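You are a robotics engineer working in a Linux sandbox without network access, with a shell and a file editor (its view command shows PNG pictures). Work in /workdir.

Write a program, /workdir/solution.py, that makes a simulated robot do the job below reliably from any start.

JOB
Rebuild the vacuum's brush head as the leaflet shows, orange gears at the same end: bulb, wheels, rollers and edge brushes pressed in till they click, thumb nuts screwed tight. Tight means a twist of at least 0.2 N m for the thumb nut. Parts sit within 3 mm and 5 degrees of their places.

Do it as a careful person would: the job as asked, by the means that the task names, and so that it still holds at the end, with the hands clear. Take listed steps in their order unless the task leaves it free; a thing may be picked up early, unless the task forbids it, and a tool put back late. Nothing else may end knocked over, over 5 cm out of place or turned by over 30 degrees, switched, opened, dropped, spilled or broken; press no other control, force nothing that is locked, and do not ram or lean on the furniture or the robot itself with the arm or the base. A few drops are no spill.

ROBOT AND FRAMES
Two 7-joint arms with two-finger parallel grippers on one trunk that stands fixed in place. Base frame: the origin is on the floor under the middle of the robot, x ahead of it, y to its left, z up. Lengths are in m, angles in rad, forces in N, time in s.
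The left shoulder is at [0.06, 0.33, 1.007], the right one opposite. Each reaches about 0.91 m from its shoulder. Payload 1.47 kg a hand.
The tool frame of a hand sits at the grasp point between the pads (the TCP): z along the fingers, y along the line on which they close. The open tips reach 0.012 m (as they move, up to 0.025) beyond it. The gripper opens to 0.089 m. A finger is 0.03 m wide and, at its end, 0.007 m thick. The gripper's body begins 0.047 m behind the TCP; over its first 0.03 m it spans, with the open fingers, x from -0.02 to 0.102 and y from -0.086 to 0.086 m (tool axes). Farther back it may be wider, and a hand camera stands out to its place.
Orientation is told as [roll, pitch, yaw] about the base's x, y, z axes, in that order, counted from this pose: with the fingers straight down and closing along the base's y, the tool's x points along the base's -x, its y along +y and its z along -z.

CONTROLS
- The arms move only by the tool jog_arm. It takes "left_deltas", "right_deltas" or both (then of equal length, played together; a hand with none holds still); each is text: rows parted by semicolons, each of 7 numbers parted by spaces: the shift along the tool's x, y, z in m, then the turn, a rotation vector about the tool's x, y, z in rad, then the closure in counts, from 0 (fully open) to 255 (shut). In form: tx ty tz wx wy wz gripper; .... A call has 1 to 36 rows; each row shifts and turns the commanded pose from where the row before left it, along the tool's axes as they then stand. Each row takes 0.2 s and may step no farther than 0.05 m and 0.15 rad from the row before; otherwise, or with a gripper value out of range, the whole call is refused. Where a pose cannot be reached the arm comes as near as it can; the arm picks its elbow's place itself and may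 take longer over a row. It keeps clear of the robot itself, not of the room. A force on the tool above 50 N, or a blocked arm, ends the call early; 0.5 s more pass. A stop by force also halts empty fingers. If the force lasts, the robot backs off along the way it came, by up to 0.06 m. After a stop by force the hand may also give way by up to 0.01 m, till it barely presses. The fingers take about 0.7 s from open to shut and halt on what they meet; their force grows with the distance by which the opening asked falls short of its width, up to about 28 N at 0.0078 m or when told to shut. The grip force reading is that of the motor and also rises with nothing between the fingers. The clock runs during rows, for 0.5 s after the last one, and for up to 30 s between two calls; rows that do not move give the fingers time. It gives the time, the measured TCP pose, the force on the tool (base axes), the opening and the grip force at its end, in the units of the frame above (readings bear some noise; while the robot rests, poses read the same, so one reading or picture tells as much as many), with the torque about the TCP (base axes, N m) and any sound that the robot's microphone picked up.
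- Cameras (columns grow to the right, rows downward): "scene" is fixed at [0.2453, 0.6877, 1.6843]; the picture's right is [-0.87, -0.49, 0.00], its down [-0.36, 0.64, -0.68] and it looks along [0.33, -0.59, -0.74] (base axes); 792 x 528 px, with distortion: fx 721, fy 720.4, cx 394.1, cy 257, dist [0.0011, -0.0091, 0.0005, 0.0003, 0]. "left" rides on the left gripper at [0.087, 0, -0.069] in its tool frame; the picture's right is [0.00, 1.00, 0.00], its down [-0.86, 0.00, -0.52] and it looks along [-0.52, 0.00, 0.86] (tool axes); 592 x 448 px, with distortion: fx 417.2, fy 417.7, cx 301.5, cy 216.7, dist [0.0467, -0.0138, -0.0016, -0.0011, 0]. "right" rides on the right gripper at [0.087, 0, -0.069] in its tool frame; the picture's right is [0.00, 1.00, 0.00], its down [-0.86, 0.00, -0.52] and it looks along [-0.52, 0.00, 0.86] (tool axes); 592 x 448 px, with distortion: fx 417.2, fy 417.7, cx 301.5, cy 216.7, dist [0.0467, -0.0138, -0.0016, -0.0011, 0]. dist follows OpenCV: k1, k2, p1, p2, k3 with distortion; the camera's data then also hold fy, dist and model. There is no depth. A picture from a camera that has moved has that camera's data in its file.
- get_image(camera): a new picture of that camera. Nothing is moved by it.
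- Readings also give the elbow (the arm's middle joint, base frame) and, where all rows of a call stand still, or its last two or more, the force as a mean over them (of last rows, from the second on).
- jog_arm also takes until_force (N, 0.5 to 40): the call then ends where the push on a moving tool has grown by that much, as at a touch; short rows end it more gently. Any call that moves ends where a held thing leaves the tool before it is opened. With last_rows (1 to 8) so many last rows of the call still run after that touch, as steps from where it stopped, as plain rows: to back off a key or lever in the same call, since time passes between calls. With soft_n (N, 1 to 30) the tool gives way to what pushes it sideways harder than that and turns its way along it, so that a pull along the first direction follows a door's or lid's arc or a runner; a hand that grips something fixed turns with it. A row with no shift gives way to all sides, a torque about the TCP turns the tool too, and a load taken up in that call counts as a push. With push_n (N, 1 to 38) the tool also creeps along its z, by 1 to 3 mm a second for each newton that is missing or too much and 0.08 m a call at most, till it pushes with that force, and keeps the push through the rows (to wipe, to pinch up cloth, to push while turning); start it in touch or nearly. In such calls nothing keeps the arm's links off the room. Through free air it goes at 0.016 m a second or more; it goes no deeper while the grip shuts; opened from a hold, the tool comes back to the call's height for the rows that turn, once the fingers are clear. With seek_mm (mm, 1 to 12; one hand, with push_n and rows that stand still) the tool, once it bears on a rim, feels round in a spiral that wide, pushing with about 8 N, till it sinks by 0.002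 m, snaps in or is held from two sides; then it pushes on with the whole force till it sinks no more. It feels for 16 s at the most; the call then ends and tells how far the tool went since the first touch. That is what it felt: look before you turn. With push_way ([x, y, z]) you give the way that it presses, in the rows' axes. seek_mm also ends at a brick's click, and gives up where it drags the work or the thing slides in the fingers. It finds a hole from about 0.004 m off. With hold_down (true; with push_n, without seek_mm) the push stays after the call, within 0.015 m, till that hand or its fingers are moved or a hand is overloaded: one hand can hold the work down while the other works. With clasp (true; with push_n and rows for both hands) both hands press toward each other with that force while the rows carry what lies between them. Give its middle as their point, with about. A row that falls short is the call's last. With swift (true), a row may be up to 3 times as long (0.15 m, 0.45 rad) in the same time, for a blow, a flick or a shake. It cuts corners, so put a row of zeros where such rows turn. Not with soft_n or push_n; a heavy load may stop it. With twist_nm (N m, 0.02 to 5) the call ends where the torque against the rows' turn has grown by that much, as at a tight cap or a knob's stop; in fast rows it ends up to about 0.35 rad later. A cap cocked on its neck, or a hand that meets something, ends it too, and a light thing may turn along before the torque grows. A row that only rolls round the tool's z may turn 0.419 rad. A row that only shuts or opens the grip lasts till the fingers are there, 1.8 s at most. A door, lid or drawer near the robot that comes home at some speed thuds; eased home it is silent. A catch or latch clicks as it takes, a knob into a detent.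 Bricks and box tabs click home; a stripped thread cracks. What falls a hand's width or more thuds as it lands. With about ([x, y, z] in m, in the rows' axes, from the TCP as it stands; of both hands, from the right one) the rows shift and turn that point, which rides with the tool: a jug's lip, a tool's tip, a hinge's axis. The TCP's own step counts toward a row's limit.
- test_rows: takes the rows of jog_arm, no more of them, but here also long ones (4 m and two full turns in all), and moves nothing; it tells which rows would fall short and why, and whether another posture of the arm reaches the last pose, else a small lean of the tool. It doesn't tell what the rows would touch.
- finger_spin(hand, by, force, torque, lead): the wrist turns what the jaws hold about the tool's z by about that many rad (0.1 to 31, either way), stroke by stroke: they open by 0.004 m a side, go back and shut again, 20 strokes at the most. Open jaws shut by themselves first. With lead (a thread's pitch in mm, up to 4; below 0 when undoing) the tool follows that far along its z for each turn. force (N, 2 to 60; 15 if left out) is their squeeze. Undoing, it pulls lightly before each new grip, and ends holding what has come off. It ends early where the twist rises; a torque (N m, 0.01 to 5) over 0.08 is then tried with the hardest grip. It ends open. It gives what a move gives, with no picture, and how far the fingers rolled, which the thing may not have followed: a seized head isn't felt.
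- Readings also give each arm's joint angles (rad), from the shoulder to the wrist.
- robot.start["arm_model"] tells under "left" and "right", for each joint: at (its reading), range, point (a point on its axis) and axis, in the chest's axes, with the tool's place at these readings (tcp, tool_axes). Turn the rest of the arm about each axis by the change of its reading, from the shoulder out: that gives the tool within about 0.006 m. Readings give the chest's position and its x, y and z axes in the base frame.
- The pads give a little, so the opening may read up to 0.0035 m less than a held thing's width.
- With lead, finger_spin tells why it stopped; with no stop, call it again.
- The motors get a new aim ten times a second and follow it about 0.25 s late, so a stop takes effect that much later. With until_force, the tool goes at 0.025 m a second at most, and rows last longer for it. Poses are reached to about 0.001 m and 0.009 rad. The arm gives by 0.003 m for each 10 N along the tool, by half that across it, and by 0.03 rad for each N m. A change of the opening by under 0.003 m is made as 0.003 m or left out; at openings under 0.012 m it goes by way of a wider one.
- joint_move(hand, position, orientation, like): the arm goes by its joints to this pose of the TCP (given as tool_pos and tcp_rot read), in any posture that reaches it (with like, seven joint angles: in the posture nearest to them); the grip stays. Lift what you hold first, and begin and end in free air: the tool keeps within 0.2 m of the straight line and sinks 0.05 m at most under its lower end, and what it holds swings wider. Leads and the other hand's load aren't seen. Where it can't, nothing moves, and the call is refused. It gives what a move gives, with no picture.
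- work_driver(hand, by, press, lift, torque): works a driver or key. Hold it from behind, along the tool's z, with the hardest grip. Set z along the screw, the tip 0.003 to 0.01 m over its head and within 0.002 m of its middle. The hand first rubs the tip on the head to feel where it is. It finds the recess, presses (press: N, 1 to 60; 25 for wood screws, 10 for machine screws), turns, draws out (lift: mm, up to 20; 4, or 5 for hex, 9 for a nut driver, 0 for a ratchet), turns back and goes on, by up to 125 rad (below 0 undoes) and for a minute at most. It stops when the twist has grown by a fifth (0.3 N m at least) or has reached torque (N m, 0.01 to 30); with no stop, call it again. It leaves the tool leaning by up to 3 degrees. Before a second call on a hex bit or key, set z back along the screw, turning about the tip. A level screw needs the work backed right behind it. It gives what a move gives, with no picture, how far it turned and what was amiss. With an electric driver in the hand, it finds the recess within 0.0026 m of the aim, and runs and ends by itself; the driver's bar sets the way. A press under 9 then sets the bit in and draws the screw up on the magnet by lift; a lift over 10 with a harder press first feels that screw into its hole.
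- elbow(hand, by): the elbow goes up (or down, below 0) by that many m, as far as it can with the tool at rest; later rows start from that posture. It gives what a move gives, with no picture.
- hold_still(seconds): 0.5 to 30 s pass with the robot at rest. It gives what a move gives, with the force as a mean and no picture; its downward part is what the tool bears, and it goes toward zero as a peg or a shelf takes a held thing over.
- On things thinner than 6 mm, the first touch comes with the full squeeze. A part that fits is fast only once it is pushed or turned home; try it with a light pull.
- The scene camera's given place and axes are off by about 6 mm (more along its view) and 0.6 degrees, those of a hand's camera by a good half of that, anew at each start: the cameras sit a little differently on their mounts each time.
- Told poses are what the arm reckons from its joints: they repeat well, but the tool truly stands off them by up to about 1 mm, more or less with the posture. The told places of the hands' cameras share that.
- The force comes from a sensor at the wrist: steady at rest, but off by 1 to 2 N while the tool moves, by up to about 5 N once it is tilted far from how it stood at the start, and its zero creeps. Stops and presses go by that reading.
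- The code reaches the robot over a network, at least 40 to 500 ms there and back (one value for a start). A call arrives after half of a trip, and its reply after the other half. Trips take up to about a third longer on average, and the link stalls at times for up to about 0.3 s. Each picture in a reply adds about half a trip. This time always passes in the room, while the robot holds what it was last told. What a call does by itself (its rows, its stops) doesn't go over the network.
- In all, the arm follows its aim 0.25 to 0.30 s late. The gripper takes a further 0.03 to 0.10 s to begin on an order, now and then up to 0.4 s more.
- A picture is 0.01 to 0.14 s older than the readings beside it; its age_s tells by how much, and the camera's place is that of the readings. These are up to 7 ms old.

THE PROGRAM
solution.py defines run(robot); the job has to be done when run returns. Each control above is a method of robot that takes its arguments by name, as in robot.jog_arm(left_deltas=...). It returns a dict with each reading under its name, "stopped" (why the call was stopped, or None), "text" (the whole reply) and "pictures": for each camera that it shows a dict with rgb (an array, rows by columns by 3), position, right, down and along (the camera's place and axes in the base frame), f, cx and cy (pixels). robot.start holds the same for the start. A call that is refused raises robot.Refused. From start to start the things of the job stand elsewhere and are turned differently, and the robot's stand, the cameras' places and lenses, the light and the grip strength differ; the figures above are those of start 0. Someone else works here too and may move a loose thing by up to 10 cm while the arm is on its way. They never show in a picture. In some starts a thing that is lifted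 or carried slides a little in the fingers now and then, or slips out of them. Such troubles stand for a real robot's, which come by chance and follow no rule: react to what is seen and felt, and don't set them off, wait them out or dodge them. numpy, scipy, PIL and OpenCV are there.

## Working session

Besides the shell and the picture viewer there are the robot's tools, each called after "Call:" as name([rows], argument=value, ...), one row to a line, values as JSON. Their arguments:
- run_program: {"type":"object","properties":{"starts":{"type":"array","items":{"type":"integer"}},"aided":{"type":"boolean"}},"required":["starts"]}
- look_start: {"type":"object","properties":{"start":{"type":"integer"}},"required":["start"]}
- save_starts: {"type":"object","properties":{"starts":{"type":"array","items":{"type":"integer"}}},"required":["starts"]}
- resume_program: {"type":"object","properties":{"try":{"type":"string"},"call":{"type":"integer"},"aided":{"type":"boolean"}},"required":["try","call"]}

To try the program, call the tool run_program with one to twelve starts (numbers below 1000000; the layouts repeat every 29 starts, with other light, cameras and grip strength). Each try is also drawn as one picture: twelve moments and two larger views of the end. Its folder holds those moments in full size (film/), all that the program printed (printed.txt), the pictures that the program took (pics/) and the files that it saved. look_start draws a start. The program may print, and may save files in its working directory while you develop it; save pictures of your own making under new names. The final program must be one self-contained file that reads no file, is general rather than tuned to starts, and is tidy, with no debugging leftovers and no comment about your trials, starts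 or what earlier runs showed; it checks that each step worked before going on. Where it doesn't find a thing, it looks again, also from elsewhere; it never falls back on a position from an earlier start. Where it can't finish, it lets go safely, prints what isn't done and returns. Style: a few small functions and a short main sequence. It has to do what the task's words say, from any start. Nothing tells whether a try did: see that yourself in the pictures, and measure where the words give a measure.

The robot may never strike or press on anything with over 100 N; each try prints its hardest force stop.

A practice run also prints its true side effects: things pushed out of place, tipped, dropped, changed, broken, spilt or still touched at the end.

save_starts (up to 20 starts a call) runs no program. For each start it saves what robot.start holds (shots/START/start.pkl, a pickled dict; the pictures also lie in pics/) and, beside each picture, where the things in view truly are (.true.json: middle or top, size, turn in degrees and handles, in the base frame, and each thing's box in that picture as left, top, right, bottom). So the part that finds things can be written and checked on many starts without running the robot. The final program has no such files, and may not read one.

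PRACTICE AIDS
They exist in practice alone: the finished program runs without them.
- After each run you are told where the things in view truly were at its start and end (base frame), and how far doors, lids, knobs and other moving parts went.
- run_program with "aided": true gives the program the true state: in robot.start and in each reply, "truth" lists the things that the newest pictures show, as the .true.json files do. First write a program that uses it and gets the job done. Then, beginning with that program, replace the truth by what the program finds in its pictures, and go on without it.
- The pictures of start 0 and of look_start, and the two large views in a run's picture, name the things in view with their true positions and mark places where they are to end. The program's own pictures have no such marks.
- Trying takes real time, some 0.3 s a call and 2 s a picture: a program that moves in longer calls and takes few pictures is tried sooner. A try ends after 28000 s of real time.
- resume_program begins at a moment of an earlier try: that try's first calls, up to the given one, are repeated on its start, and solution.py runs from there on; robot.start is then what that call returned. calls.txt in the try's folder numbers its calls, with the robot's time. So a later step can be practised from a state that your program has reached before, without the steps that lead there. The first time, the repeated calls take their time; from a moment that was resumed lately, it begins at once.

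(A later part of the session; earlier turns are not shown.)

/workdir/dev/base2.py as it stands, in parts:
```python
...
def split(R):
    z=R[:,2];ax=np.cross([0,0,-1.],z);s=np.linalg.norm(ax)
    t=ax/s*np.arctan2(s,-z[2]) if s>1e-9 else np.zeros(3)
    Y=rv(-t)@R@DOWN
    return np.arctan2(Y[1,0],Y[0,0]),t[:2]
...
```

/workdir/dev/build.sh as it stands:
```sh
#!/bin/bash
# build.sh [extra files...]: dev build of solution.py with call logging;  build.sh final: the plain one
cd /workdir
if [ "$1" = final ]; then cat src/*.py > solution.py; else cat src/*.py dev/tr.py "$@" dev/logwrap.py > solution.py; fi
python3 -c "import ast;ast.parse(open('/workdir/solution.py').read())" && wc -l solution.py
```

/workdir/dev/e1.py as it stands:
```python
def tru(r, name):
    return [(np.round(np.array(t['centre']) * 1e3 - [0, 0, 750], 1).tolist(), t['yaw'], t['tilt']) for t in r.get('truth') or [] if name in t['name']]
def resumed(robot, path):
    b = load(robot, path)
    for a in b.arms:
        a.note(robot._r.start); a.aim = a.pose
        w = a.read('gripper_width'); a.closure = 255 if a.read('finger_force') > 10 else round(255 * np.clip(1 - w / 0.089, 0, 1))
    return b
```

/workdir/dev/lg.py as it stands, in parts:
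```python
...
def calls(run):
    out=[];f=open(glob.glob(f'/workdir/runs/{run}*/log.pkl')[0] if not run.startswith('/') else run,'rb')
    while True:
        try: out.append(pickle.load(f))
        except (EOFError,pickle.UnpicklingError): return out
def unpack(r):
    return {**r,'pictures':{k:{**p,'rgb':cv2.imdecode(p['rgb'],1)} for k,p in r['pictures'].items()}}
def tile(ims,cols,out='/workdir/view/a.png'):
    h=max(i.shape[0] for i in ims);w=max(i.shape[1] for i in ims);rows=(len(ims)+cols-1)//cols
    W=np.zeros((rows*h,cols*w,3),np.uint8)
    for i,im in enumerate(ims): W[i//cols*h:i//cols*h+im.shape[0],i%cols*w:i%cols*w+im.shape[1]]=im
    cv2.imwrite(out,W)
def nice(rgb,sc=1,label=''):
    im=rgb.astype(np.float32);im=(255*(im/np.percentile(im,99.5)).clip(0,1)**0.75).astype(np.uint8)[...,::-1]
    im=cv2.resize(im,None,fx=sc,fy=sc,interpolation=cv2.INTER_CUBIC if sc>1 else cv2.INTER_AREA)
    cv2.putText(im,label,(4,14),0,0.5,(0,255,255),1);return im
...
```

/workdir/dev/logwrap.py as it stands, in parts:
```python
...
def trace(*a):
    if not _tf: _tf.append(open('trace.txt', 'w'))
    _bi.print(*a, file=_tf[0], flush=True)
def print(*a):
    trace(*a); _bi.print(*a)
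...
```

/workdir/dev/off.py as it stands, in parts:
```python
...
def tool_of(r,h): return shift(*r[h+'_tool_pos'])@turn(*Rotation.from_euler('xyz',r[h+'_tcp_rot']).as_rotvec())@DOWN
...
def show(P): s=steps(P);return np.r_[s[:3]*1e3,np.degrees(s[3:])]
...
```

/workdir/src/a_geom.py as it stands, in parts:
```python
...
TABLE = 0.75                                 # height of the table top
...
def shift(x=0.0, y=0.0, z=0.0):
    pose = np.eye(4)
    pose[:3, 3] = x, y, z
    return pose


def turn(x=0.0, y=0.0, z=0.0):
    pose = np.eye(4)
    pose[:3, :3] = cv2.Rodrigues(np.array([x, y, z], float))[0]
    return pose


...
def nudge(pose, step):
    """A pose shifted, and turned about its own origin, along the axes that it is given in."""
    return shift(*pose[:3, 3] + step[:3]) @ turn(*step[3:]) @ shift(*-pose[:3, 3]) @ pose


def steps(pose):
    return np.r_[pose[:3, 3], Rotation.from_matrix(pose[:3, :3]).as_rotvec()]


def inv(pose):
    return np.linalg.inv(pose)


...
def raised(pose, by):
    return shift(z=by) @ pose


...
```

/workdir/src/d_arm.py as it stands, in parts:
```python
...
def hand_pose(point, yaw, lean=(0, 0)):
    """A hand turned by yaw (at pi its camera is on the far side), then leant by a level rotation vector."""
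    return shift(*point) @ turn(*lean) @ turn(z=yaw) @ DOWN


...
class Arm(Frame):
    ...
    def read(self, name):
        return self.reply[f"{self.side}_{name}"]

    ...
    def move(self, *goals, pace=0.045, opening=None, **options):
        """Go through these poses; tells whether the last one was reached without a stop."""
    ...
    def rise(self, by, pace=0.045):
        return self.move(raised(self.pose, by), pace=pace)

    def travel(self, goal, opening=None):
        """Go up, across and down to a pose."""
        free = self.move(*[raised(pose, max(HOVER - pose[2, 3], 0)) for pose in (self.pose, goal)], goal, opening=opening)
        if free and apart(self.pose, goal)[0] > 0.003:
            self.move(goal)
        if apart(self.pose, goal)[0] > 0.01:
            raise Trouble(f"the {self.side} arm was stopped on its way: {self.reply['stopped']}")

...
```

View /workdir/view/a.png

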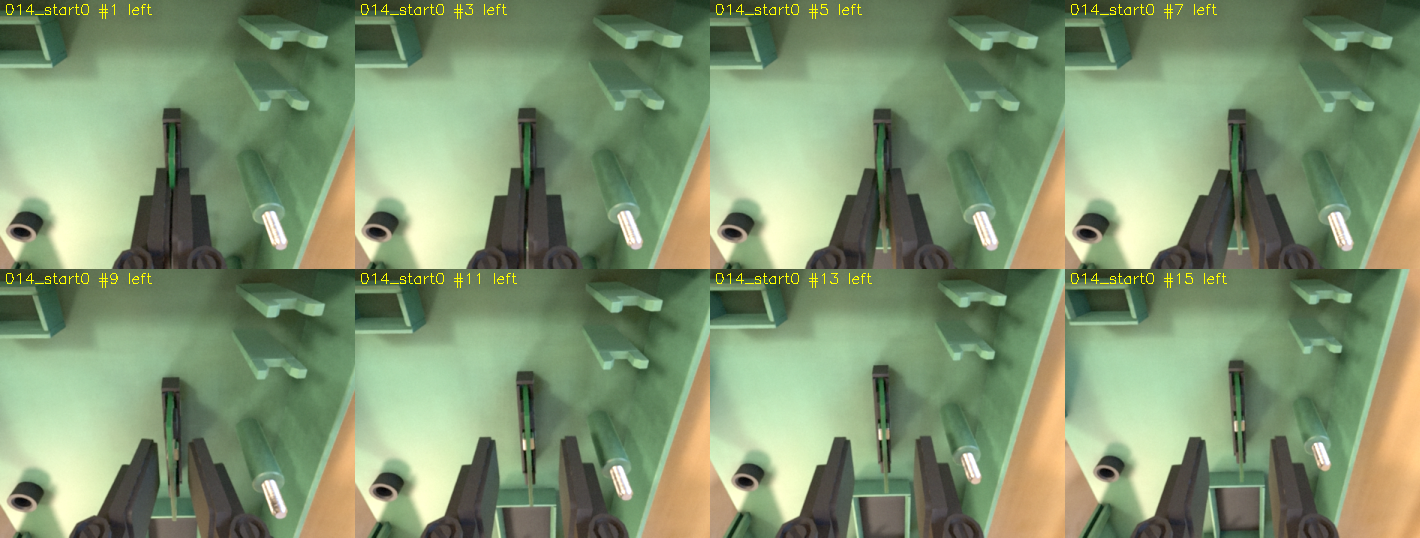

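```bash
cd /workdir && cat > /tmp/z.py <<'E'
import sys; sys.path.insert(0,'/workdir/dev')
from lg import *
# z.py cols scale x0,y0,x1,y1 run:n,n
ims=[];x0,y0,x1,y1=map(int,sys.argv[3].split(','))
for a in sys.argv[4:]:
    run,ns=a.split(':');C=calls('/workdir/runs/'+run+'/log.pkl')
    for n in ns.split(','):
        for k,p in unpack(C[int(n)][2])['pictures'].items(): ims.append(nice(p['rgb'][y0:y1,x0:x1],float(sys.argv[2]),f'#{n}'))
tile(ims,int(sys.argv[1]))
E
cp /tmp/z.py dev/z.py; python3 dev/z.py 5 3 240,160,340,448 014_start0:1,5,7,9,11
```

```text
(no output)
```

View /workdir/view/a.png

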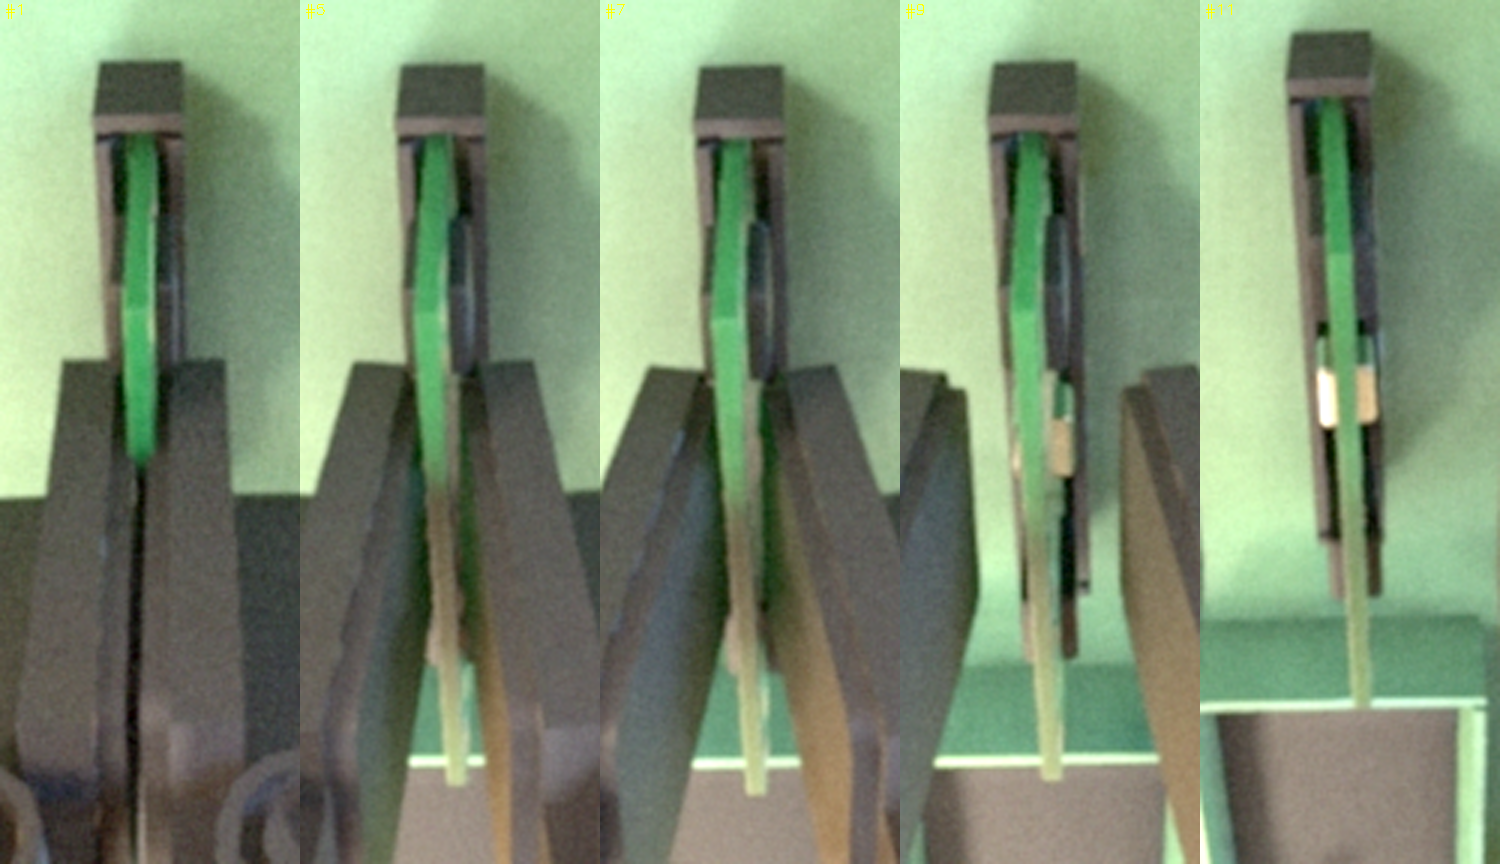

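```bash
cd /workdir && for s in 1 4 0; do grep -A38 "state .* lens" runs/013_start$s/trace.txt | sed -n '2p;14,38p' | cut -c1-190; done
```

```text
    plan_move === lens left (0, 3.2, 4, (22, 0, 0)) grasp [22.0, 0.0, 29.0, 0.0, 0.0, 0.0] open (0.019200000000000002, 0.0112)
  #226 t478 jog_a L  [693.0, 342.7, 77.8] [-0.3, 0.1, -89.7] F [0.0, -0.3, 0.3] T [0.04, 0.0, 0.0] w2.8 f25   [('stops so far', '1, the hardest at 50 N')]
  #227 t484 jog_a L  [493.5, 79.0, 126.4] [-0.5, -0.1, 90.3] F [0.1, -0.4, 0.2] T [0.06, 0.01, 0.01] w2.8 f25   [('stops so far', '1, the hardest at 50 N')]
  #228 pic left  real 1446
    in_hand lens 0.74 local [22.1, 0.1, 29.3, 0.3, -0.9, -0.2] true headlamp lens [0.2, -1.9, -0.0] yaw 91.0 tilt 0
    match shell span 0.012 -> 0.54 [584.7, 57.6, -0.4, 0.2, -0.0, -89.7]
  #229 t486 jog_a L  [494.0, 79.8, 99.6] [0.0, 0.8, 90.3] F [-0.4, -0.4, 0.3] T [0.07, -0.04, 0.0] w2.8 f25   [('stops so far', '1, the hardest at 50 N')]
  #230 pic left  real 1454
    in_hand lens 0.76 local [22.3, 0.1, 29.7, 0.4, -2.0, -0.2] true headlamp lens [-0.0, -1.1, 0.7] yaw 91.0 tilt 1
    match shell span 0.012 -> 0.35 [584.5, 56.3, -0.7, 0.0, -0.0, -90.5]
    match shell span 0.130 -> 0.31 [584.4, 55.7, -0.4, -0.0, 0.0, -90.8]
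  #231 t493 jog_a L  [493.8, 80.1, 95.4] [0.0, 1.9, 90.3] F [-0.3, -0.5, 0.2] T [0.08, -0.03, 0.01] w2.8 f25   [('stops so far', '1, the hardest at 50 N')]
  #232 t494 jog_a L  [493.9, 80.1, 95.5] [0.0, 1.9, 90.3] F [-0.1, -0.5, 0.2] T [0.09, -0.01, 0.0] w2.8 f25   [('stops so far', '1, the hardest at 50 N')]
  #233 t495 jog_a L  [495.5, 80.4, 96.7] [0.4, 1.6, 89.9] F [0.2, -0.5, 0.2] T [0.09, 0.03, 0.01] w2.8 f25   [('stops so far', '1, the hardest at 50 N')]
  #234 t496 jog_a L  [495.0, 80.7, 96.0] [0.0, 1.8, 89.8] F [0.0, -0.6, 0.4] T [0.09, 0.0, 0.0] w2.8 f25   [('stops so far', '1, the hardest at 50 N')]
  #235 t497 jog_a L  [494.5, 80.0, 96.9] [0.2, 2.3, 90.4] F [0.2, -0.3, 0.5] T [0.05, 0.04, 0.01] w2.8 f25   [('stops so far', '1, the hardest at 50 N')]
  #236 t500 jog_a L {'until_force': 5} [494.8, 79.4, 89.8] [0.3, 2.4, 90.2] F [-0.3, -0.7, 2.1] T [-0.13, 0.01, -0.01] w2.8 f25  row 7 (left hand): FORCE; the commanded pose now lies on the 
    lower_into lens HIGH 37.5
  #237 t507 jog_a L {'push_n': 10, 'push_way': [-0.041987653089047845, -0.00499556983329686, 0.9991056406957743], 'seek_mm': 4} [494.3, 82.2, 66.6] [0.0, 11.3, 90.3] F [-0.1, -0.4, 0.8] T [0
    after seek 0.018271160609261594
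  #238 t509 jog_a L  [494.5, 82.3, 66.6] [0.0, 11.2, 90.3] F [0.1, -0.2, 0.2] T [0.05, 0.02, 0.0] w10.9 f0   [('stops so far', '1, the hardest at 50 N')]
  #239 t511 jog_a L  [494.9, 81.9, 90.3] [-0.1, 11.2, 90.3] F [-0.1, -0.3, 0.2] T [0.06, -0.02, 0.01] w10.9 f0   [('stops so far', '1, the hardest at 50 N')]
  #240 t513 jog_a L  [495.2, 78.9, 127.4] [-0.2, 0.1, 90.3] F [0.0, -0.5, 0.4] T [0.07, 0.0, 0.0] w59.5 f0   [('stops so far', '1, the hardest at 50 N')]
  #241 pic left  real 1550
    match shell span 0.012 -> 0.61 [584.6, 55.5, -0.6, 0.1, -0.0, -89.2]
    check lens 0.88 local [-0.2, -89.8, 24.3, 0.4, -0.6, 179.6] true headlamp bulb [20.2, 0.6, -3.6] yaw -130.0 tilt 0
    plan_move === lens left (0, 3.2, 4, (22, 0, 0)) grasp [22.0, 0.0, 29.0, 0.0, 0.0, 0.0] open (0.019200000000000002, 0.0112)
  #224 t397 jog_a L  [691.1, 292.0, 77.7] [-0.3, 0.7, -89.9] F [0.3, -0.2, -0.2] T [0.03, 0.04, 0.0] w2.7 f25   
  #225 t403 jog_a L  [529.2, 83.6, 128.8] [0.1, 0.2, 90.3] F [0.3, -0.3, -0.1] T [0.05, 0.04, 0.0] w2.7 f25 q3 0.51  
  #226 pic left  real 1210
    in_hand lens 0.76 local [21.8, -0.0, 28.7, -0.0, -0.6, -0.5] true headlamp lens [-0.3, -0.7, -0.1] yaw 90.0 tilt 0
    match shell span 0.012 -> 0.55 [620.7, 62.4, 0.9, 0.1, 0.0, -89.8]
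  #227 t405 jog_a L  [529.5, 85.3, 101.4] [0.0, 0.2, 89.6] F [0.5, -0.2, -0.2] T [0.04, 0.06, 0.0] w2.7 f25 q3 0.49  
  #228 pic left  real 1217
    in_hand lens 0.80 local [21.7, -0.0, 29.2, -0.1, -1.0, -0.5] true headlamp lens [0.6, -0.5, -0.3] yaw 90.0 tilt 0
    match shell span 0.012 -> 0.55 [620.5, 62.3, 0.5, -0.0, -0.0, -89.8]
  #229 t406 jog_a L  [529.6, 85.3, 97.2] [-0.1, 0.9, 89.6] F [0.3, -0.2, -0.1] T [0.05, 0.04, 0.0] w2.7 f25 q3 0.49  
  #230 t407 jog_a L  [529.6, 85.3, 97.3] [-0.2, 0.9, 89.6] F [0.4, -0.1, -0.3] T [0.02, 0.06, 0.0] w2.7 f25 q3 0.49  
  #231 t408 jog_a L  [530.3, 83.8, 97.1] [-0.2, 0.9, 89.6] F [0.1, 0.1, 0.0] T [0.0, 0.01, 0.0] w2.7 f26 q3 0.49  
  #232 t409 jog_a L  [530.8, 84.7, 98.0] [0.1, 1.4, 89.6] F [0.1, 0.2, -0.5] T [-0.02, 0.02, 0.0] w2.7 f25 q3 0.50  
  #233 t410 jog_a L  [530.9, 84.8, 96.9] [-0.2, 0.9, 89.6] F [0.4, 0.0, -0.3] T [0.0, 0.06, 0.0] w2.7 f24 q3 0.49  
  #234 t412 jog_a L {'until_force': 5} [531.3, 83.5, 92.5] [-0.2, 1.1, 89.5] F [-0.1, 0.1, 1.4] T [-0.11, 0.04, -0.01] w2.7 f25 q3 0.49 row 6 (left hand): FORCE; the commanded pose now lies 
    lower_into lens HIGH 39.0
  #235 t419 jog_a L {'push_n': 10, 'push_way': [-0.01899885685396732, 0.003999267356987044, 0.999811506884598], 'seek_mm': 4} [530.4, 87.6, 71.3] [-0.2, 9.8, 89.9] F [-0.2, 0.0, 0.0] T [-0.0
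    after seek 0.02153020555243912
  #236 t420 jog_a L  [530.5, 87.6, 71.2] [-0.2, 9.8, 89.9] F [0.3, -0.2, -0.2] T [0.03, 0.05, -0.01] w10.9 f0 q3 0.55  
  #237 t422 jog_a L  [530.9, 87.4, 95.4] [-0.2, 9.8, 89.9] F [0.3, 0.0, 0.0] T [0.01, 0.04, -0.01] w10.9 f0 q3 0.57  
  #238 t424 jog_a L  [530.4, 83.4, 128.6] [0.1, 0.0, 90.2] F [0.4, -0.1, 0.1] T [0.03, 0.06, 0.0] w60.5 f0 q3 0.52  
  #239 pic left  real 1298
    match shell span 0.012 -> 0.62 [620.4, 60.8, 0.3, -0.0, 0.1, -89.5]
    check lens 0.86 local [0.0, -90.0, 24.2, 0.4, 0.1, 179.7] true headlamp lens [0.5, -3.9, 19.4] yaw 90.0 tilt 25
--- state 239 brush roll
    plan_move === lens left (0, 3.2, 4, (22, 0, 0)) grasp [22.0, 0.0, 29.0, 0.0, 0.0, 0.0] open (0.019200000000000002, 0.0112)
  #224 t408 jog_a L  [690.9, 293.5, 78.2] [0.5, -0.2, -90.6] F [0.3, 0.1, -0.1] T [-0.04, 0.04, -0.01] w2.6 f25   
  #225 t414 jog_a L  [484.7, 91.0, 127.7] [-0.3, 0.1, 89.7] F [0.6, 0.2, 0.0] T [-0.04, 0.07, 0.01] w2.6 f25   
  #226 pic left  real 1289
    in_hand lens 0.86 local [21.7, 0.1, 29.2, 0.0, -0.1, 0.1] true headlamp lens [-0.6, 0.8, -0.5] yaw 90.0 tilt 0
    match shell span 0.012 -> 0.59 [574.4, 69.3, -0.0, 0.1, 0.0, -90.6]
  #227 t416 jog_a L  [485.1, 91.1, 99.9] [-0.3, 0.2, 89.7] F [0.2, 0.1, -0.4] T [-0.03, 0.02, 0.0] w2.6 f25   
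  #228 pic left  real 1296
    in_hand lens 0.86 local [21.8, 0.1, 29.3, 0.0, -0.2, 0.1] true headlamp lens [-0.0, 0.8, -0.7] yaw 90.0 tilt 0
    match shell span 0.012 -> 0.57 [574.2, 68.4, -0.1, 0.0, -0.0, -90.5]
  #229 t418 jog_a L  [484.8, 90.1, 95.8] [-0.2, 0.1, 89.7] F [0.4, 0.2, -0.1] T [-0.05, 0.06, 0.02] w2.6 f25   
  #230 t418 jog_a L  [484.8, 90.2, 96.0] [-0.3, 0.1, 89.7] F [0.3, 0.2, 0.0] T [-0.04, 0.05, 0.01] w2.6 f24   
  #231 t419 jog_a L  [484.4, 91.0, 97.2] [0.2, 0.4, 89.7] F [0.5, 0.0, -0.2] T [-0.01, 0.08, 0.0] w2.6 f25   
  #232 t425 jog_a L {'until_force': 5} [484.6, 91.4, 53.7] [0.2, 0.3, 89.7] F [0.6, 0.5, 0.6] T [-0.01, 0.08, 0.01] w2.6 f25  row 24 (left hand): FORCE; the commanded pose now lies on the ro
    lower_into lens HIGH 0.5
  #233 t426 jog_a L  [484.5, 91.3, 53.6] [0.2, 0.3, 89.7] F [0.5, 0.3, 0.2] T [-0.05, 0.09, 0.03] w10.9 f0   
  #234 t428 jog_a L  [484.3, 91.6, 77.5] [0.2, 0.3, 89.7] F [0.4, 0.3, -0.3] T [-0.05, 0.07, 0.0] w10.9 f0   
  #235 t429 jog_a L  [483.6, 91.8, 128.1] [0.3, 0.3, 89.8] F [0.5, 0.4, -0.2] T [-0.06, 0.09, 0.02] w60.4 f0   
  #236 pic left  real 1345
    match shell span 0.012 -> 0.66 [573.1, 69.6, -1.0, 0.1, 0.0, -90.6]
    check lens 0.92 local [0.4, -89.9, 24.2, -0.1, 0.5, -179.9] true headlamp lens [0.8, -0.0, 0.9] yaw 90.0 tilt 0
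--- state 236 brush roll
    plan_move === brush roll left (0, 33, -6, (0, 0, 0)) grasp [0.0, 0.0, 18.1, 0.0, 0.0, 180.0] open (0.049, 0.038)
  #237 t433 jog_a L  [629.6, 448.5, 119.9] [0.5, 0.0, 179.5] F [0.5, 0.2, -0.3] T [-0.04, 0.08, 0.0] w60.4 f0   
  #238 pic left  real 1357
    match drive tray span 0.012 -> 0.66 [629.3, 363.0, -0.4, -0.0, -0.1, -90.7]
```

```bash
cd /workdir && cat > dev/ex9.py <<'E'
def run(robot):
    b = resumed(robot, '/workdir/runs/013_start0/state65.pkl'); L, R = b.arms
    L.move(opening=0.03); L.rise(0.06)
    rng = np.random.default_rng(0); out = []
    def err(goal): return np.r_[(L.pose - goal)[:3, 3] * 1e3, np.degrees(steps(L.pose @ inv(goal))[3:])]
    for place, yaw in ([0.607, 0.11], -np.pi / 2), ([0.485, 0.08], np.pi / 2), ([0.64, -0.04], np.pi):
        base = hand_pose([*place, TABLE + 0.125], yaw)
        L.travel(raised(base, 0.02))
        for v in 1, 2, 3:
            for k in range(3):
                goal = nudge(base, np.r_[rng.uniform(-0.002, 0.002, 3), rng.uniform(-0.01, 0.01, 3)])
                L.move(raised(base, 0.02)); L.move(raised(base, 0.004)); E = []
                for it in range(3):
                    if v == 1: aside = nudge(goal, np.array([0.003, 0.003, 0.008, 0.02, 0.02, 0.03])); L.move(aside, goal, pace=0.005)
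                    if v == 2: L.move(raised(goal, 0.008), goal, pace=0.005)
                    if v == 3:
                        L.move(*[nudge(goal, np.array([0.003, 0.003, 0.003, 0.02, 0.02, 0.03]) * a) for a in (1, 1, -0.8, -0.8, 0.6, 0.6, -0.45, -0.45, 0.3, 0.3, -0.2, -0.2)], goal)
                    E.append(err(goal)); 
                    if it < 2: L.aim = L.pose
                L.move(raised(goal, -0.004), pace=0.002); E.append(err(raised(goal, -0.004)))
                trace('V', v, np.round(E, 1).tolist()); out.append((v, E))
    for v in 1, 2, 3: print(v, np.round(np.sqrt(np.mean([np.square(E) for w, E in out if w == v], 0)), 2).tolist())
E
dev/build.sh dev/e1.py dev/ex9.py
```

```text
1138 solution.py
```

Call:
resume_program(try="013_start0", call=85)

```text
start 0: the program ran to its end; ended at 417 s after 167 calls; force stops 0; side effects: bh board is still touched; picture: runs/015_start0/film.png
truly, at the start (base frame, m): brush head shell middle [0.698, -0.045, 0.78], turned -89.0 degrees; brush roll middle [0.7, 0.337, 0.778], turned 2.0 degrees; brush motor middle [0.833, 0.208, 0.772], turned -88.0 degrees; idler gear middle [0.638, 0.273, 0.773], turned -88.0 degrees; circuit board middle [0.716, 0.18, 0.773], turned -88.0 degrees; headlamp lens middle [0.767, 0.207, 0.774], turned -88.0 degrees; sole plate middle [0.748, -0.38, 0.771], turned -90.0 degrees; squeegee strip middle [0.618, -0.38, 0.764], turned -90.0 degrees; bearing block middle [0.649, 0.213, 0.774], turned -88.0 degrees; bearing block middle [0.651, 0.158, 0.774], turned -88.0 degrees; headlamp bulb middle [0.702, 0.27, 0.77], turned -88.0 degrees; rear wheel middle [0.579, 0.246, 0.779], turned -88.0 degrees; front roller middle [0.61, -0.275, 0.766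], turned -90.0 degrees; edge brush middle [0.544, -0.304, 0.76], turned 98.0 degrees; thumb nut middle [0.574, -0.354, 0.76], turned -24.0 degrees; rear wheel middle [0.581, 0.171, 0.779], turned -88.0 degrees
truly, at the end (base frame, m): brush head shell middle [0.577, 0.061, 0.78], turned -89.0 degrees; brush roll middle [0.63, 0.448, 0.778], turned 0.0 degrees; brush motor middle [0.757, 0.314, 0.772], turned -90.0 degrees; idler gear middle [0.565, 0.386, 0.773], turned -90.0 degrees; circuit board middle [0.643, -0.041, 0.846], turned -176.0 degrees; headlamp lens middle [0.691, 0.315, 0.774], turned -90.0 degrees; sole plate middle [0.737, -0.383, 0.771], turned -90.0 degrees; bearing block middle [0.574, 0.326, 0.774], turned -90.0 degrees; bearing block middle [0.573, 0.271, 0.774], turned -90.0 degrees; headlamp bulb middle [0.629, 0.381, 0.77], turned -90.0 degrees; rear wheel middle [0.505, 0.361, 0.779], turned -90.0 degrees; rear wheel middle [0.504, 0.286, 0.779], turned -90.0 degrees; front roller middle [0.6, -0.489, 0.766], turned -90.0 degrees; edge brush middle [0.548, -0.479, 0.763], turned 0.0 degrees; brush head leaflet middle [0.994, -0.073, 0.883], turned -89.0 degrees; brush head sole tray middle [0.679, -0.383, 0.759], turned -90.0 degrees
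1 [[0.46, 0.52, 0.38, 0.13, 0.3, 0.24], [0.54, 0.36, 0.39, 0.1, 0.28, 0.18], [0.46, 0.5, 0.52, 0.17, 0.17, 0.25], [0.4, 0.31, 0.49, 0.16, 0.17, 0.27]]
2 [[0.43, 0.36, 0.83, 0.24, 0.11, 0.22], [0.41, 0.41, 0.72, 0.24, 0.15, 0.17], [0.28, 0.47, 0.47, 0.16, 0.17, 0.22], [0.41, 0.33, 0.42, 0.18, 0.16, 0.22]]
3 [[0.37, 0.44, 0.52, 0.17, 0.16, 0.13], [0.57, 0.34, 0.53, 0.17, 0.13, 0.13], [0.42, 0.47, 0.35, 0.16, 0.16, 0.18], [0.34, 0.46, 0.39, 0.15, 0.17, 0.2]]
```

```bash
cd /workdir; head -8 runs/015_start0/trace.txt | cut -c1-200; tail -7 runs/015_start0/trace.txt | cut -c1-200; ls runs/015_start0/film; python3 -c "
import cv2
im=cv2.imread('runs/015_start0/film.png');print(im.shape)"
```

```text
  #66 t194 jog_a L  [607.1, 111.6, 53.0] [-0.2, -0.2, -90.1] F [0.2, 0.3, -0.8] T [-0.04, 0.09, -0.06] w30.7 f0   
  #67 t196 jog_a L  [607.1, 112.2, 113.1] [0.0, -0.3, -90.1] F [0.4, 0.2, -0.2] T [-0.05, 0.05, 0.0] w24.4 f0   
  #68 t197 jog_a L  [606.7, 110.3, 145.1] [0.0, -0.3, -90.1] F [0.2, 0.5, 0.0] T [-0.09, 0.01, 0.0] w30.0 f0   
  #69 t198 jog_a L  [606.5, 110.5, 144.9] [0.0, -0.3, -90.1] F [0.4, 0.1, -0.1] T [-0.02, 0.05, -0.01] w30.0 f0   
  #70 t199 jog_a L  [607.1, 110.2, 130.1] [0.0, -0.3, -90.1] F [0.4, 0.2, 0.1] T [-0.04, 0.05, 0.0] w30.0 f0   
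  #71 t200 jog_a L  [607.0, 110.1, 122.9] [-0.5, -0.7, -89.7] F [0.5, 0.1, 0.0] T [-0.04, 0.06, 0.0] w30.0 f0   
  #72 t201 jog_a L  [607.7, 108.7, 123.4] [-0.4, -0.5, -89.6] F [0.3, 0.2, 0.1] T [-0.06, 0.04, -0.01] w30.0 f0   
  #73 t203 jog_a L  [606.8, 108.7, 123.6] [0.0, -0.4, -89.3] F [0.4, 0.3, -0.2] T [-0.06, 0.05, 0.0] w30.0 f0   
  #230 t414 jog_a L  [640.8, -41.3, 126.4] [0.2, 0.1, 179.9] F [0.1, 0.1, -0.6] T [-0.02, 0.02, 0.01] w30.4 f0   
  #231 t416 jog_a L  [642.6, -41.4, 126.5] [0.6, 0.1, 179.8] F [0.3, 0.1, -0.2] T [-0.01, 0.03, 0.0] w30.4 f0   
  #232 t417 jog_a L  [642.4, -41.2, 122.9] [0.6, 0.1, 179.8] F [0.4, 0.0, -0.2] T [0.0, 0.05, 0.0] w30.4 f0   
V 3 [[0.2, 0.2, -0.6, -0.1, 0.1, -0.0], [-1.0, 0.2, -0.1, 0.3, 0.0, -0.0], [0.8, 0.1, 0.0, -0.1, 0.0, -0.1], [0.6, 0.3, 0.4, -0.1, 0.0, -0.1]]
1 [[0.46, 0.52, 0.38, 0.13, 0.3, 0.24], [0.54, 0.36, 0.39, 0.1, 0.28, 0.18], [0.46, 0.5, 0.52, 0.17, 0.17, 0.25], [0.4, 0.31, 0.49, 0.16, 0.17, 0.27]]
2 [[0.43, 0.36, 0.83, 0.24, 0.11, 0.22], [0.41, 0.41, 0.72, 0.24, 0.15, 0.17], [0.28, 0.47, 0.47, 0.16, 0.17, 0.22], [0.41, 0.33, 0.42, 0.18, 0.16, 0.22]]
3 [[0.37, 0.44, 0.52, 0.17, 0.16, 0.13], [0.57, 0.34, 0.53, 0.17, 0.13, 0.13], [0.42, 0.47, 0.35, 0.16, 0.16, 0.18], [0.34, 0.46, 0.39, 0.15, 0.17, 0.2]]
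00_190s.png
01_201s.png
02_225s.png
03_237s.png
04_251s.png
05_280s.png
06_295s.png
07_330s.png
08_348s.png
09_366s.png
10_407s.png
11_417s.png
(1000, 1280, 3)
```

View /workdir/runs/015_start0/film.png

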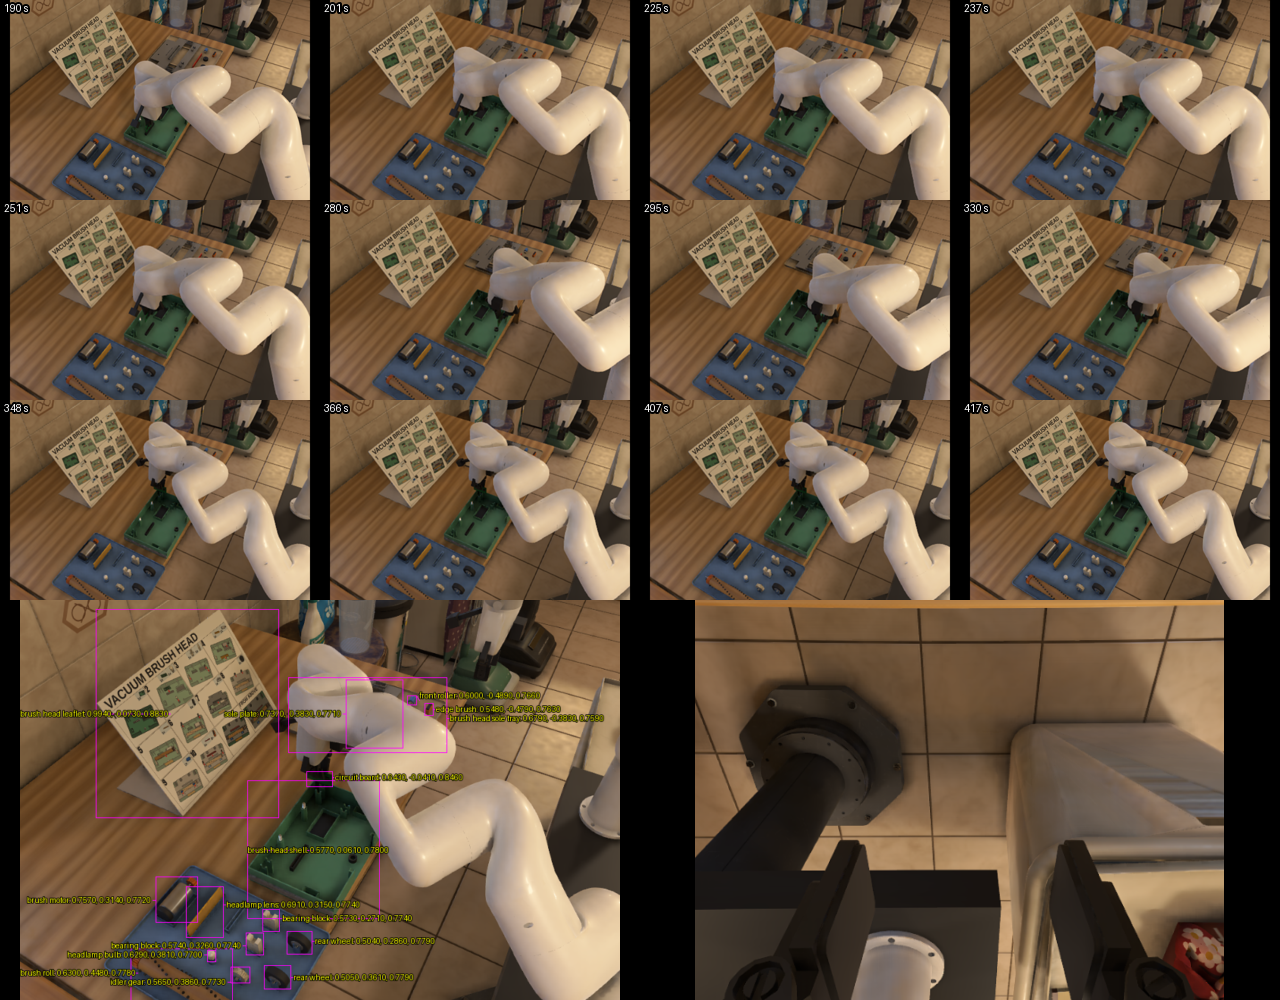

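```bash
cd /workdir && python3 - <<'E'
import numpy as np
E=np.array([eval(l.split(None,2)[2]) for l in open('runs/015_start0/trace.txt') if l.startswith('V')])
np.set_printoptions(precision=2,suppress=True)
print(E.shape)
for k in range(6): print(k, np.corrcoef(E[:,2,k],E[:,3,k])[0,1].round(2), 'diff rms',np.std(E[:,3,k]-E[:,2,k]).round(2), 'mean', E[:,:,k].mean(0), 'corr01',np.corrcoef(E[:,0,k],E[:,1,k])[0,1].round(2))
E
python3 - <<'E'
import sys; sys.path.insert(0,'/workdir/dev')
from lg import *
np.set_printoptions(precision=3,suppress=True,linewidth=200)
C=calls('/workdir/runs/015_start0/log.pkl')
for n in range(5,30): r=C[n][2]; print(n, np.array(r['left_joint angles']), np.array(r['left_tool_pos']))
E
```

```text
(27, 4, 6)
0 0.74 diff rms 0.28 mean [-0.12  0.06 -0.1  -0.03] corr01 -0.56
1 0.8 diff rms 0.27 mean [ 0.17 -0.1   0.2   0.12] corr01 -0.4
2 0.52 diff rms 0.41 mean [-0.11  0.14 -0.02 -0.2 ] corr01 -0.71
3 0.97 diff rms 0.04 mean [-0.05  0.05  0.01  0.01] corr01 -0.61
4 0.98 diff rms 0.04 mean [-0.04  0.04 -0.03 -0.02] corr01 -0.55
5 0.99 diff rms 0.03 mean [-0.   -0.02  0.    0.01] corr01 -0.12
5 [ 0.316  0.48   0.077  1.651 -0.037  1.009  1.972] [0.607 0.11  0.88 ]
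6 [ 0.312  0.492  0.079  1.651 -0.026  1.002  1.972] [0.607 0.11  0.873]
7 [ 0.318  0.496  0.077  1.648 -0.03   1.004  1.977] [0.608 0.109 0.873]
8 [ 0.321  0.487  0.073  1.66  -0.033  0.993  1.986] [0.607 0.109 0.874]
9 [ 0.323  0.494  0.072  1.663 -0.033  0.983  1.986] [0.607 0.109 0.869]
10 [ 0.325  0.461  0.07   1.635 -0.037  1.042  1.981] [0.607 0.109 0.896]
11 [ 0.326  0.478  0.068  1.656 -0.038  1.005  1.981] [0.607 0.11  0.88 ]
12 [ 0.33   0.489  0.066  1.648 -0.049  1.011  1.977] [0.607 0.111 0.876]
13 [ 0.325  0.499  0.068  1.632 -0.038  1.025  1.969] [0.608 0.111 0.875]
14 [ 0.33   0.49   0.065  1.649 -0.045  1.011  1.967] [0.607 0.111 0.875]
15 [ 0.33   0.497  0.065  1.651 -0.047  1.002  1.967] [0.607 0.111 0.871]
16 [ 0.33   0.463  0.065  1.635 -0.037  1.045  1.97 ] [0.606 0.11  0.894]
17 [ 0.332  0.482  0.063  1.651 -0.038  1.009  1.97 ] [0.607 0.11  0.879]
18 [ 0.33   0.489  0.065  1.649 -0.031  1.002  1.97 ] [0.608 0.108 0.876]
19 [ 0.326  0.504  0.065  1.625 -0.019  1.025  1.967] [0.609 0.108 0.875]
20 [ 0.333  0.496  0.059  1.637 -0.03   1.016  1.977] [0.609 0.108 0.877]
21 [ 0.333  0.503  0.059  1.639 -0.03   1.005  1.979] [0.609 0.108 0.872]
22 [ 0.335  0.464  0.058  1.632 -0.033  1.047  1.972] [0.607 0.111 0.894]
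23 [ 0.337  0.48   0.056  1.653 -0.035  1.007  1.972] [0.607 0.11  0.879]
24 [ 0.332  0.489  0.058  1.662 -0.023  0.993  1.972] [0.606 0.11  0.872]
25 [ 0.332  0.485  0.058  1.662 -0.023  0.995  1.965] [0.606 0.11  0.874]
26 [ 0.335  0.487  0.056  1.662 -0.021  0.995  1.972] [0.606 0.11  0.873]
27 [ 0.335  0.492  0.056  1.665 -0.021  0.984  1.972] [0.606 0.11  0.869]
28 [ 0.344  0.463  0.051  1.63  -0.031  1.049  1.981] [0.607 0.11  0.895]
29 [ 0.344  0.483  0.049  1.649 -0.031  1.011  1.979] [0.607 0.11  0.879]
```

```bash
cd /workdir && python3 - <<'E'
exec(open('/workdir/dev/off.py').read())
C=calls('/workdir/runs/015_start0/log.pkl')
print(C[5][2]['left_tool_pos'],C[5][2]['left_tcp_rot'])
prev=None;cmd=None
for n in list(range(4,34))+list(range(115,135)):
    r=C[n][2];P=tool_of(r,'left');Q=tool_of(C[n-1][2],'left')
    rows=np.array([list(map(float,x.split()))[:6] for x in C[n][1]['left_deltas'].split(';')])
    D=np.eye(4)
    for x in rows: D=D@shift(*x[:3])@turn(*x[3:])
    print(n,len(rows),'cmd',show(D),'got',show(inv(Q)@P))
E
```

```text
[0.6071, 0.1102, 0.8801] [0.0, -0.005, -1.573]
4 1 cmd [0. 0. 0. 0. 0. 0.] got [ 0.2 -0.2  0.2 -0.   0.  -0. ]
5 1 cmd [ 0.  0. 16.  0.  0.  0.] got [-0.22  0.6  14.8  -0.    0.   -0.  ]
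6 3 cmd [-0.92  0.55  5.84  0.36 -0.55 -0.47] got [-0.06 -0.1   7.2   0.51 -0.4  -0.46]
7 4 cmd [-1.03  0.54 -0.26 -0.16  0.13 -0.14] got [-1.41  0.69 -0.49 -0.12  0.17 -0.06]
8 4 cmd [ 0.38 -0.15  0.23 -0.04 -0.04 -0.09] got [ 0.   -0.9  -0.19 -0.4   0.11 -0.29]
9 2 cmd [0.04 0.03 4.   0.   0.   0.  ] got [ 0.13  0.    4.2   0.   -0.    0.  ]
10 1 cmd [  0.68  -0.7  -25.84  -0.36   0.55   0.47] got [  0.31   0.11 -26.4   -0.28   0.29   0.46]
11 1 cmd [ 0.  0. 16.  0.  0.  0.] got [ 0.63 -0.28 16.1   0.   -0.    0.  ]
12 4 cmd [0.92 0.43 3.83 0.36 0.5  0.57] got [0.81 0.28 4.1  0.28 0.69 0.63]
13 4 cmd [ 0.22  0.42  0.43  0.36 -0.08  0.16] got [ 0.2   1.1   0.5   0.69 -0.29  0.  ]
14 4 cmd [ 0.01 -0.67 -0.07 -0.32  0.21  0.16] got [ 0.49 -1.4   0.32 -0.46  0.29  0.46]
15 2 cmd [-0.03  0.03  4.    0.    0.    0.  ] got [-0.43  0.62  4.19  0.    0.    0.  ]
16 1 cmd [ -0.72  -0.57 -23.83  -0.36  -0.5   -0.57] got [ -0.88  -1.18 -23.31  -0.23  -0.4   -0.46]
17 1 cmd [ 0.  0. 16.  0.  0.  0.] got [ 0.16  0.8  14.8  -0.11 -0.11 -0.  ]
18 4 cmd [-1.87  1.43  3.08  0.42 -0.37 -0.05] got [-1.7   0.81  2.7  -0.   -0.29 -0.06]
19 4 cmd [-0.26  0.63  0.48  0.53 -0.14 -0.4 ] got [-0.79  0.7   1.    1.03 -0.29 -0.46]
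20 4 cmd [ 0.53 -0.08 -0.52 -0.5   0.14  0.05] got [ 0.89  0.08 -1.21 -0.57  0.4  -0.23]
21 2 cmd [0.03 0.03 4.   0.   0.   0.  ] got [ 0.01  0.13  4.6  -0.06 -0.   -0.11]
22 1 cmd [  1.72  -1.6  -23.08  -0.42   0.37   0.05] got [  2.07  -1.9  -22.29  -0.4    0.29   0.52]
23 1 cmd [ 0.  0. 16.  0.  0.  0.] got [-0.34 -0.03 15.   -0.06 -0.06 -0.  ]
24 3 cmd [-0.31 -0.8   5.89  0.2  -0.43 -0.17] got [-0.41 -0.72  7.    0.4  -0.52 -0.46]
25 4 cmd [-0.21 -0.   -0.81 -0.03 -0.03  0.22] got [-0.31 -0.21 -1.8  -0.11 -0.11  0.52]
26 4 cmd [ 0.1   0.2   0.99  0.08  0.08 -0.3 ] got [ 0.01 -0.1   1.1   0.05  0.11 -0.52]
27 2 cmd [0.03 0.01 4.   0.   0.   0.  ] got [ 0.13  0.11  3.8  -0.   -0.    0.  ]
28 1 cmd [  0.11   0.71 -25.89  -0.2    0.43   0.17] got [  0.01   0.52 -26.3   -0.29   0.63  -0.  ]
29 1 cmd [ 0.  0. 16.  0.  0.  0.] got [ 0.33  0.37 16.4   0.    0.   -0.  ]
30 4 cmd [-0.47  0.46  2.01  0.21  0.55 -0.17] got [-0.71  0.59  2.1   0.4   0.46 -0.  ]
31 4 cmd [-0.06 -0.14  0.01 -0.08 -0.14  0.22] got [-0.01  0.    0.5  -0.   -0.    0.  ]
32 4 cmd [-0.06 -0.14 -0.49 -0.08 -0.14  0.22] got [ 0.62 -0.5  -0.99 -0.29 -0.4   0.52]
33 2 cmd [-0.04  0.01  4.    0.    0.    0.  ] got [-0.22  0.1   4.3   0.11 -0.    0.  ]
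115 1 cmd [ 0.  0. 16.  0.  0.  0.] got [-0.1  -0.4  15.3   0.    0.11 -0.11]
116 4 cmd [-1.84 -0.93  3.54 -0.54 -0.25  0.55] got [-2.51 -0.31  4.69 -0.52 -0.12  0.64]
117 4 cmd [ 0.37  0.57  0.05 -0.03 -0.25  0.23] got [ 1.2  -0.   -0.7  -0.06 -0.17 -0.  ]
118 4 cmd [-0.83  0.57  0.75  0.03 -0.08  0.23] got [-0.99  1.41  0.02  0.06 -0.23  0.4 ]
119 2 cmd [ 0.02 -0.04  4.    0.    0.    0.  ] got [ 0.53 -0.46  5.49  0.11  0.   -0.  ]
120 1 cmd [  1.75   1.13 -23.54   0.54   0.25  -0.55] got [  1.04   0.65 -23.3    0.28   0.29  -0.51]
121 1 cmd [ 0.  0. 16.  0.  0.  0.] got [ 0.73  0.77 14.    0.    0.11  0.  ]
122 4 cmd [ 1.03 -0.05  2.28 -0.5  -0.39  0.5 ] got [ 0.2  -0.01  3.4  -0.57 -0.92  0.28]
123 4 cmd [ 0.42 -0.85 -0.13  0.19  0.53  0.01] got [ 0.68 -1.1  -0.62  0.12  0.91  0.3 ]
124 4 cmd [-0.27  0.25  0.49  0.07 -0.39 -0.28] got [ 0.1   0.19  1.    0.46 -0.57 -0.35]
125 2 cmd [ 0.03 -0.03  4.    0.    0.    0.  ] got [ 0.14  0.19  4.2  -0.11 -0.   -0.  ]
126 1 cmd [ -1.18   0.25 -22.27   0.5    0.39  -0.5 ] got [ -1.53  -0.4  -22.79   0.34   0.34  -0.64]
127 1 cmd [ 0.  0. 16.  0.  0.  0.] got [ 0.56 -0.17 15.7   0.    0.    0.11]
128 4 cmd [-0.62  0.28  2.14  0.07  0.28  0.3 ] got [-1.29  1.1   2.3   0.17  0.63  0.35]
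129 4 cmd [-0.02 -0.22 -0.06 -0.21 -0.12  0.03] got [ 0.   -0.4  -0.3  -0.12 -0.29  0.12]
130 4 cmd [-0.02  0.18  0.23 -0.1   0.16 -0.08] got [-0.3  -0.1   0.7   0.    0.17 -0.4 ]
131 2 cmd [-0.02  0.01  4.    0.    0.    0.  ] got [-0.02  0.21  4.1   0.    0.   -0.  ]
132 1 cmd [  0.73  -0.31 -22.13  -0.07  -0.28  -0.3 ] got [  1.31  -0.07 -22.29  -0.29  -0.4    0.  ]
133 1 cmd [ 0.  0. 16.  0.  0.  0.] got [-0.07 -0.63 16.   -0.   -0.   -0.  ]
134 3 cmd [ 1.55  1.1   5.5  -0.24 -0.1  -0.06] got [ 0.91  1.19  6.8  -0.29  0.11  0.06]
```

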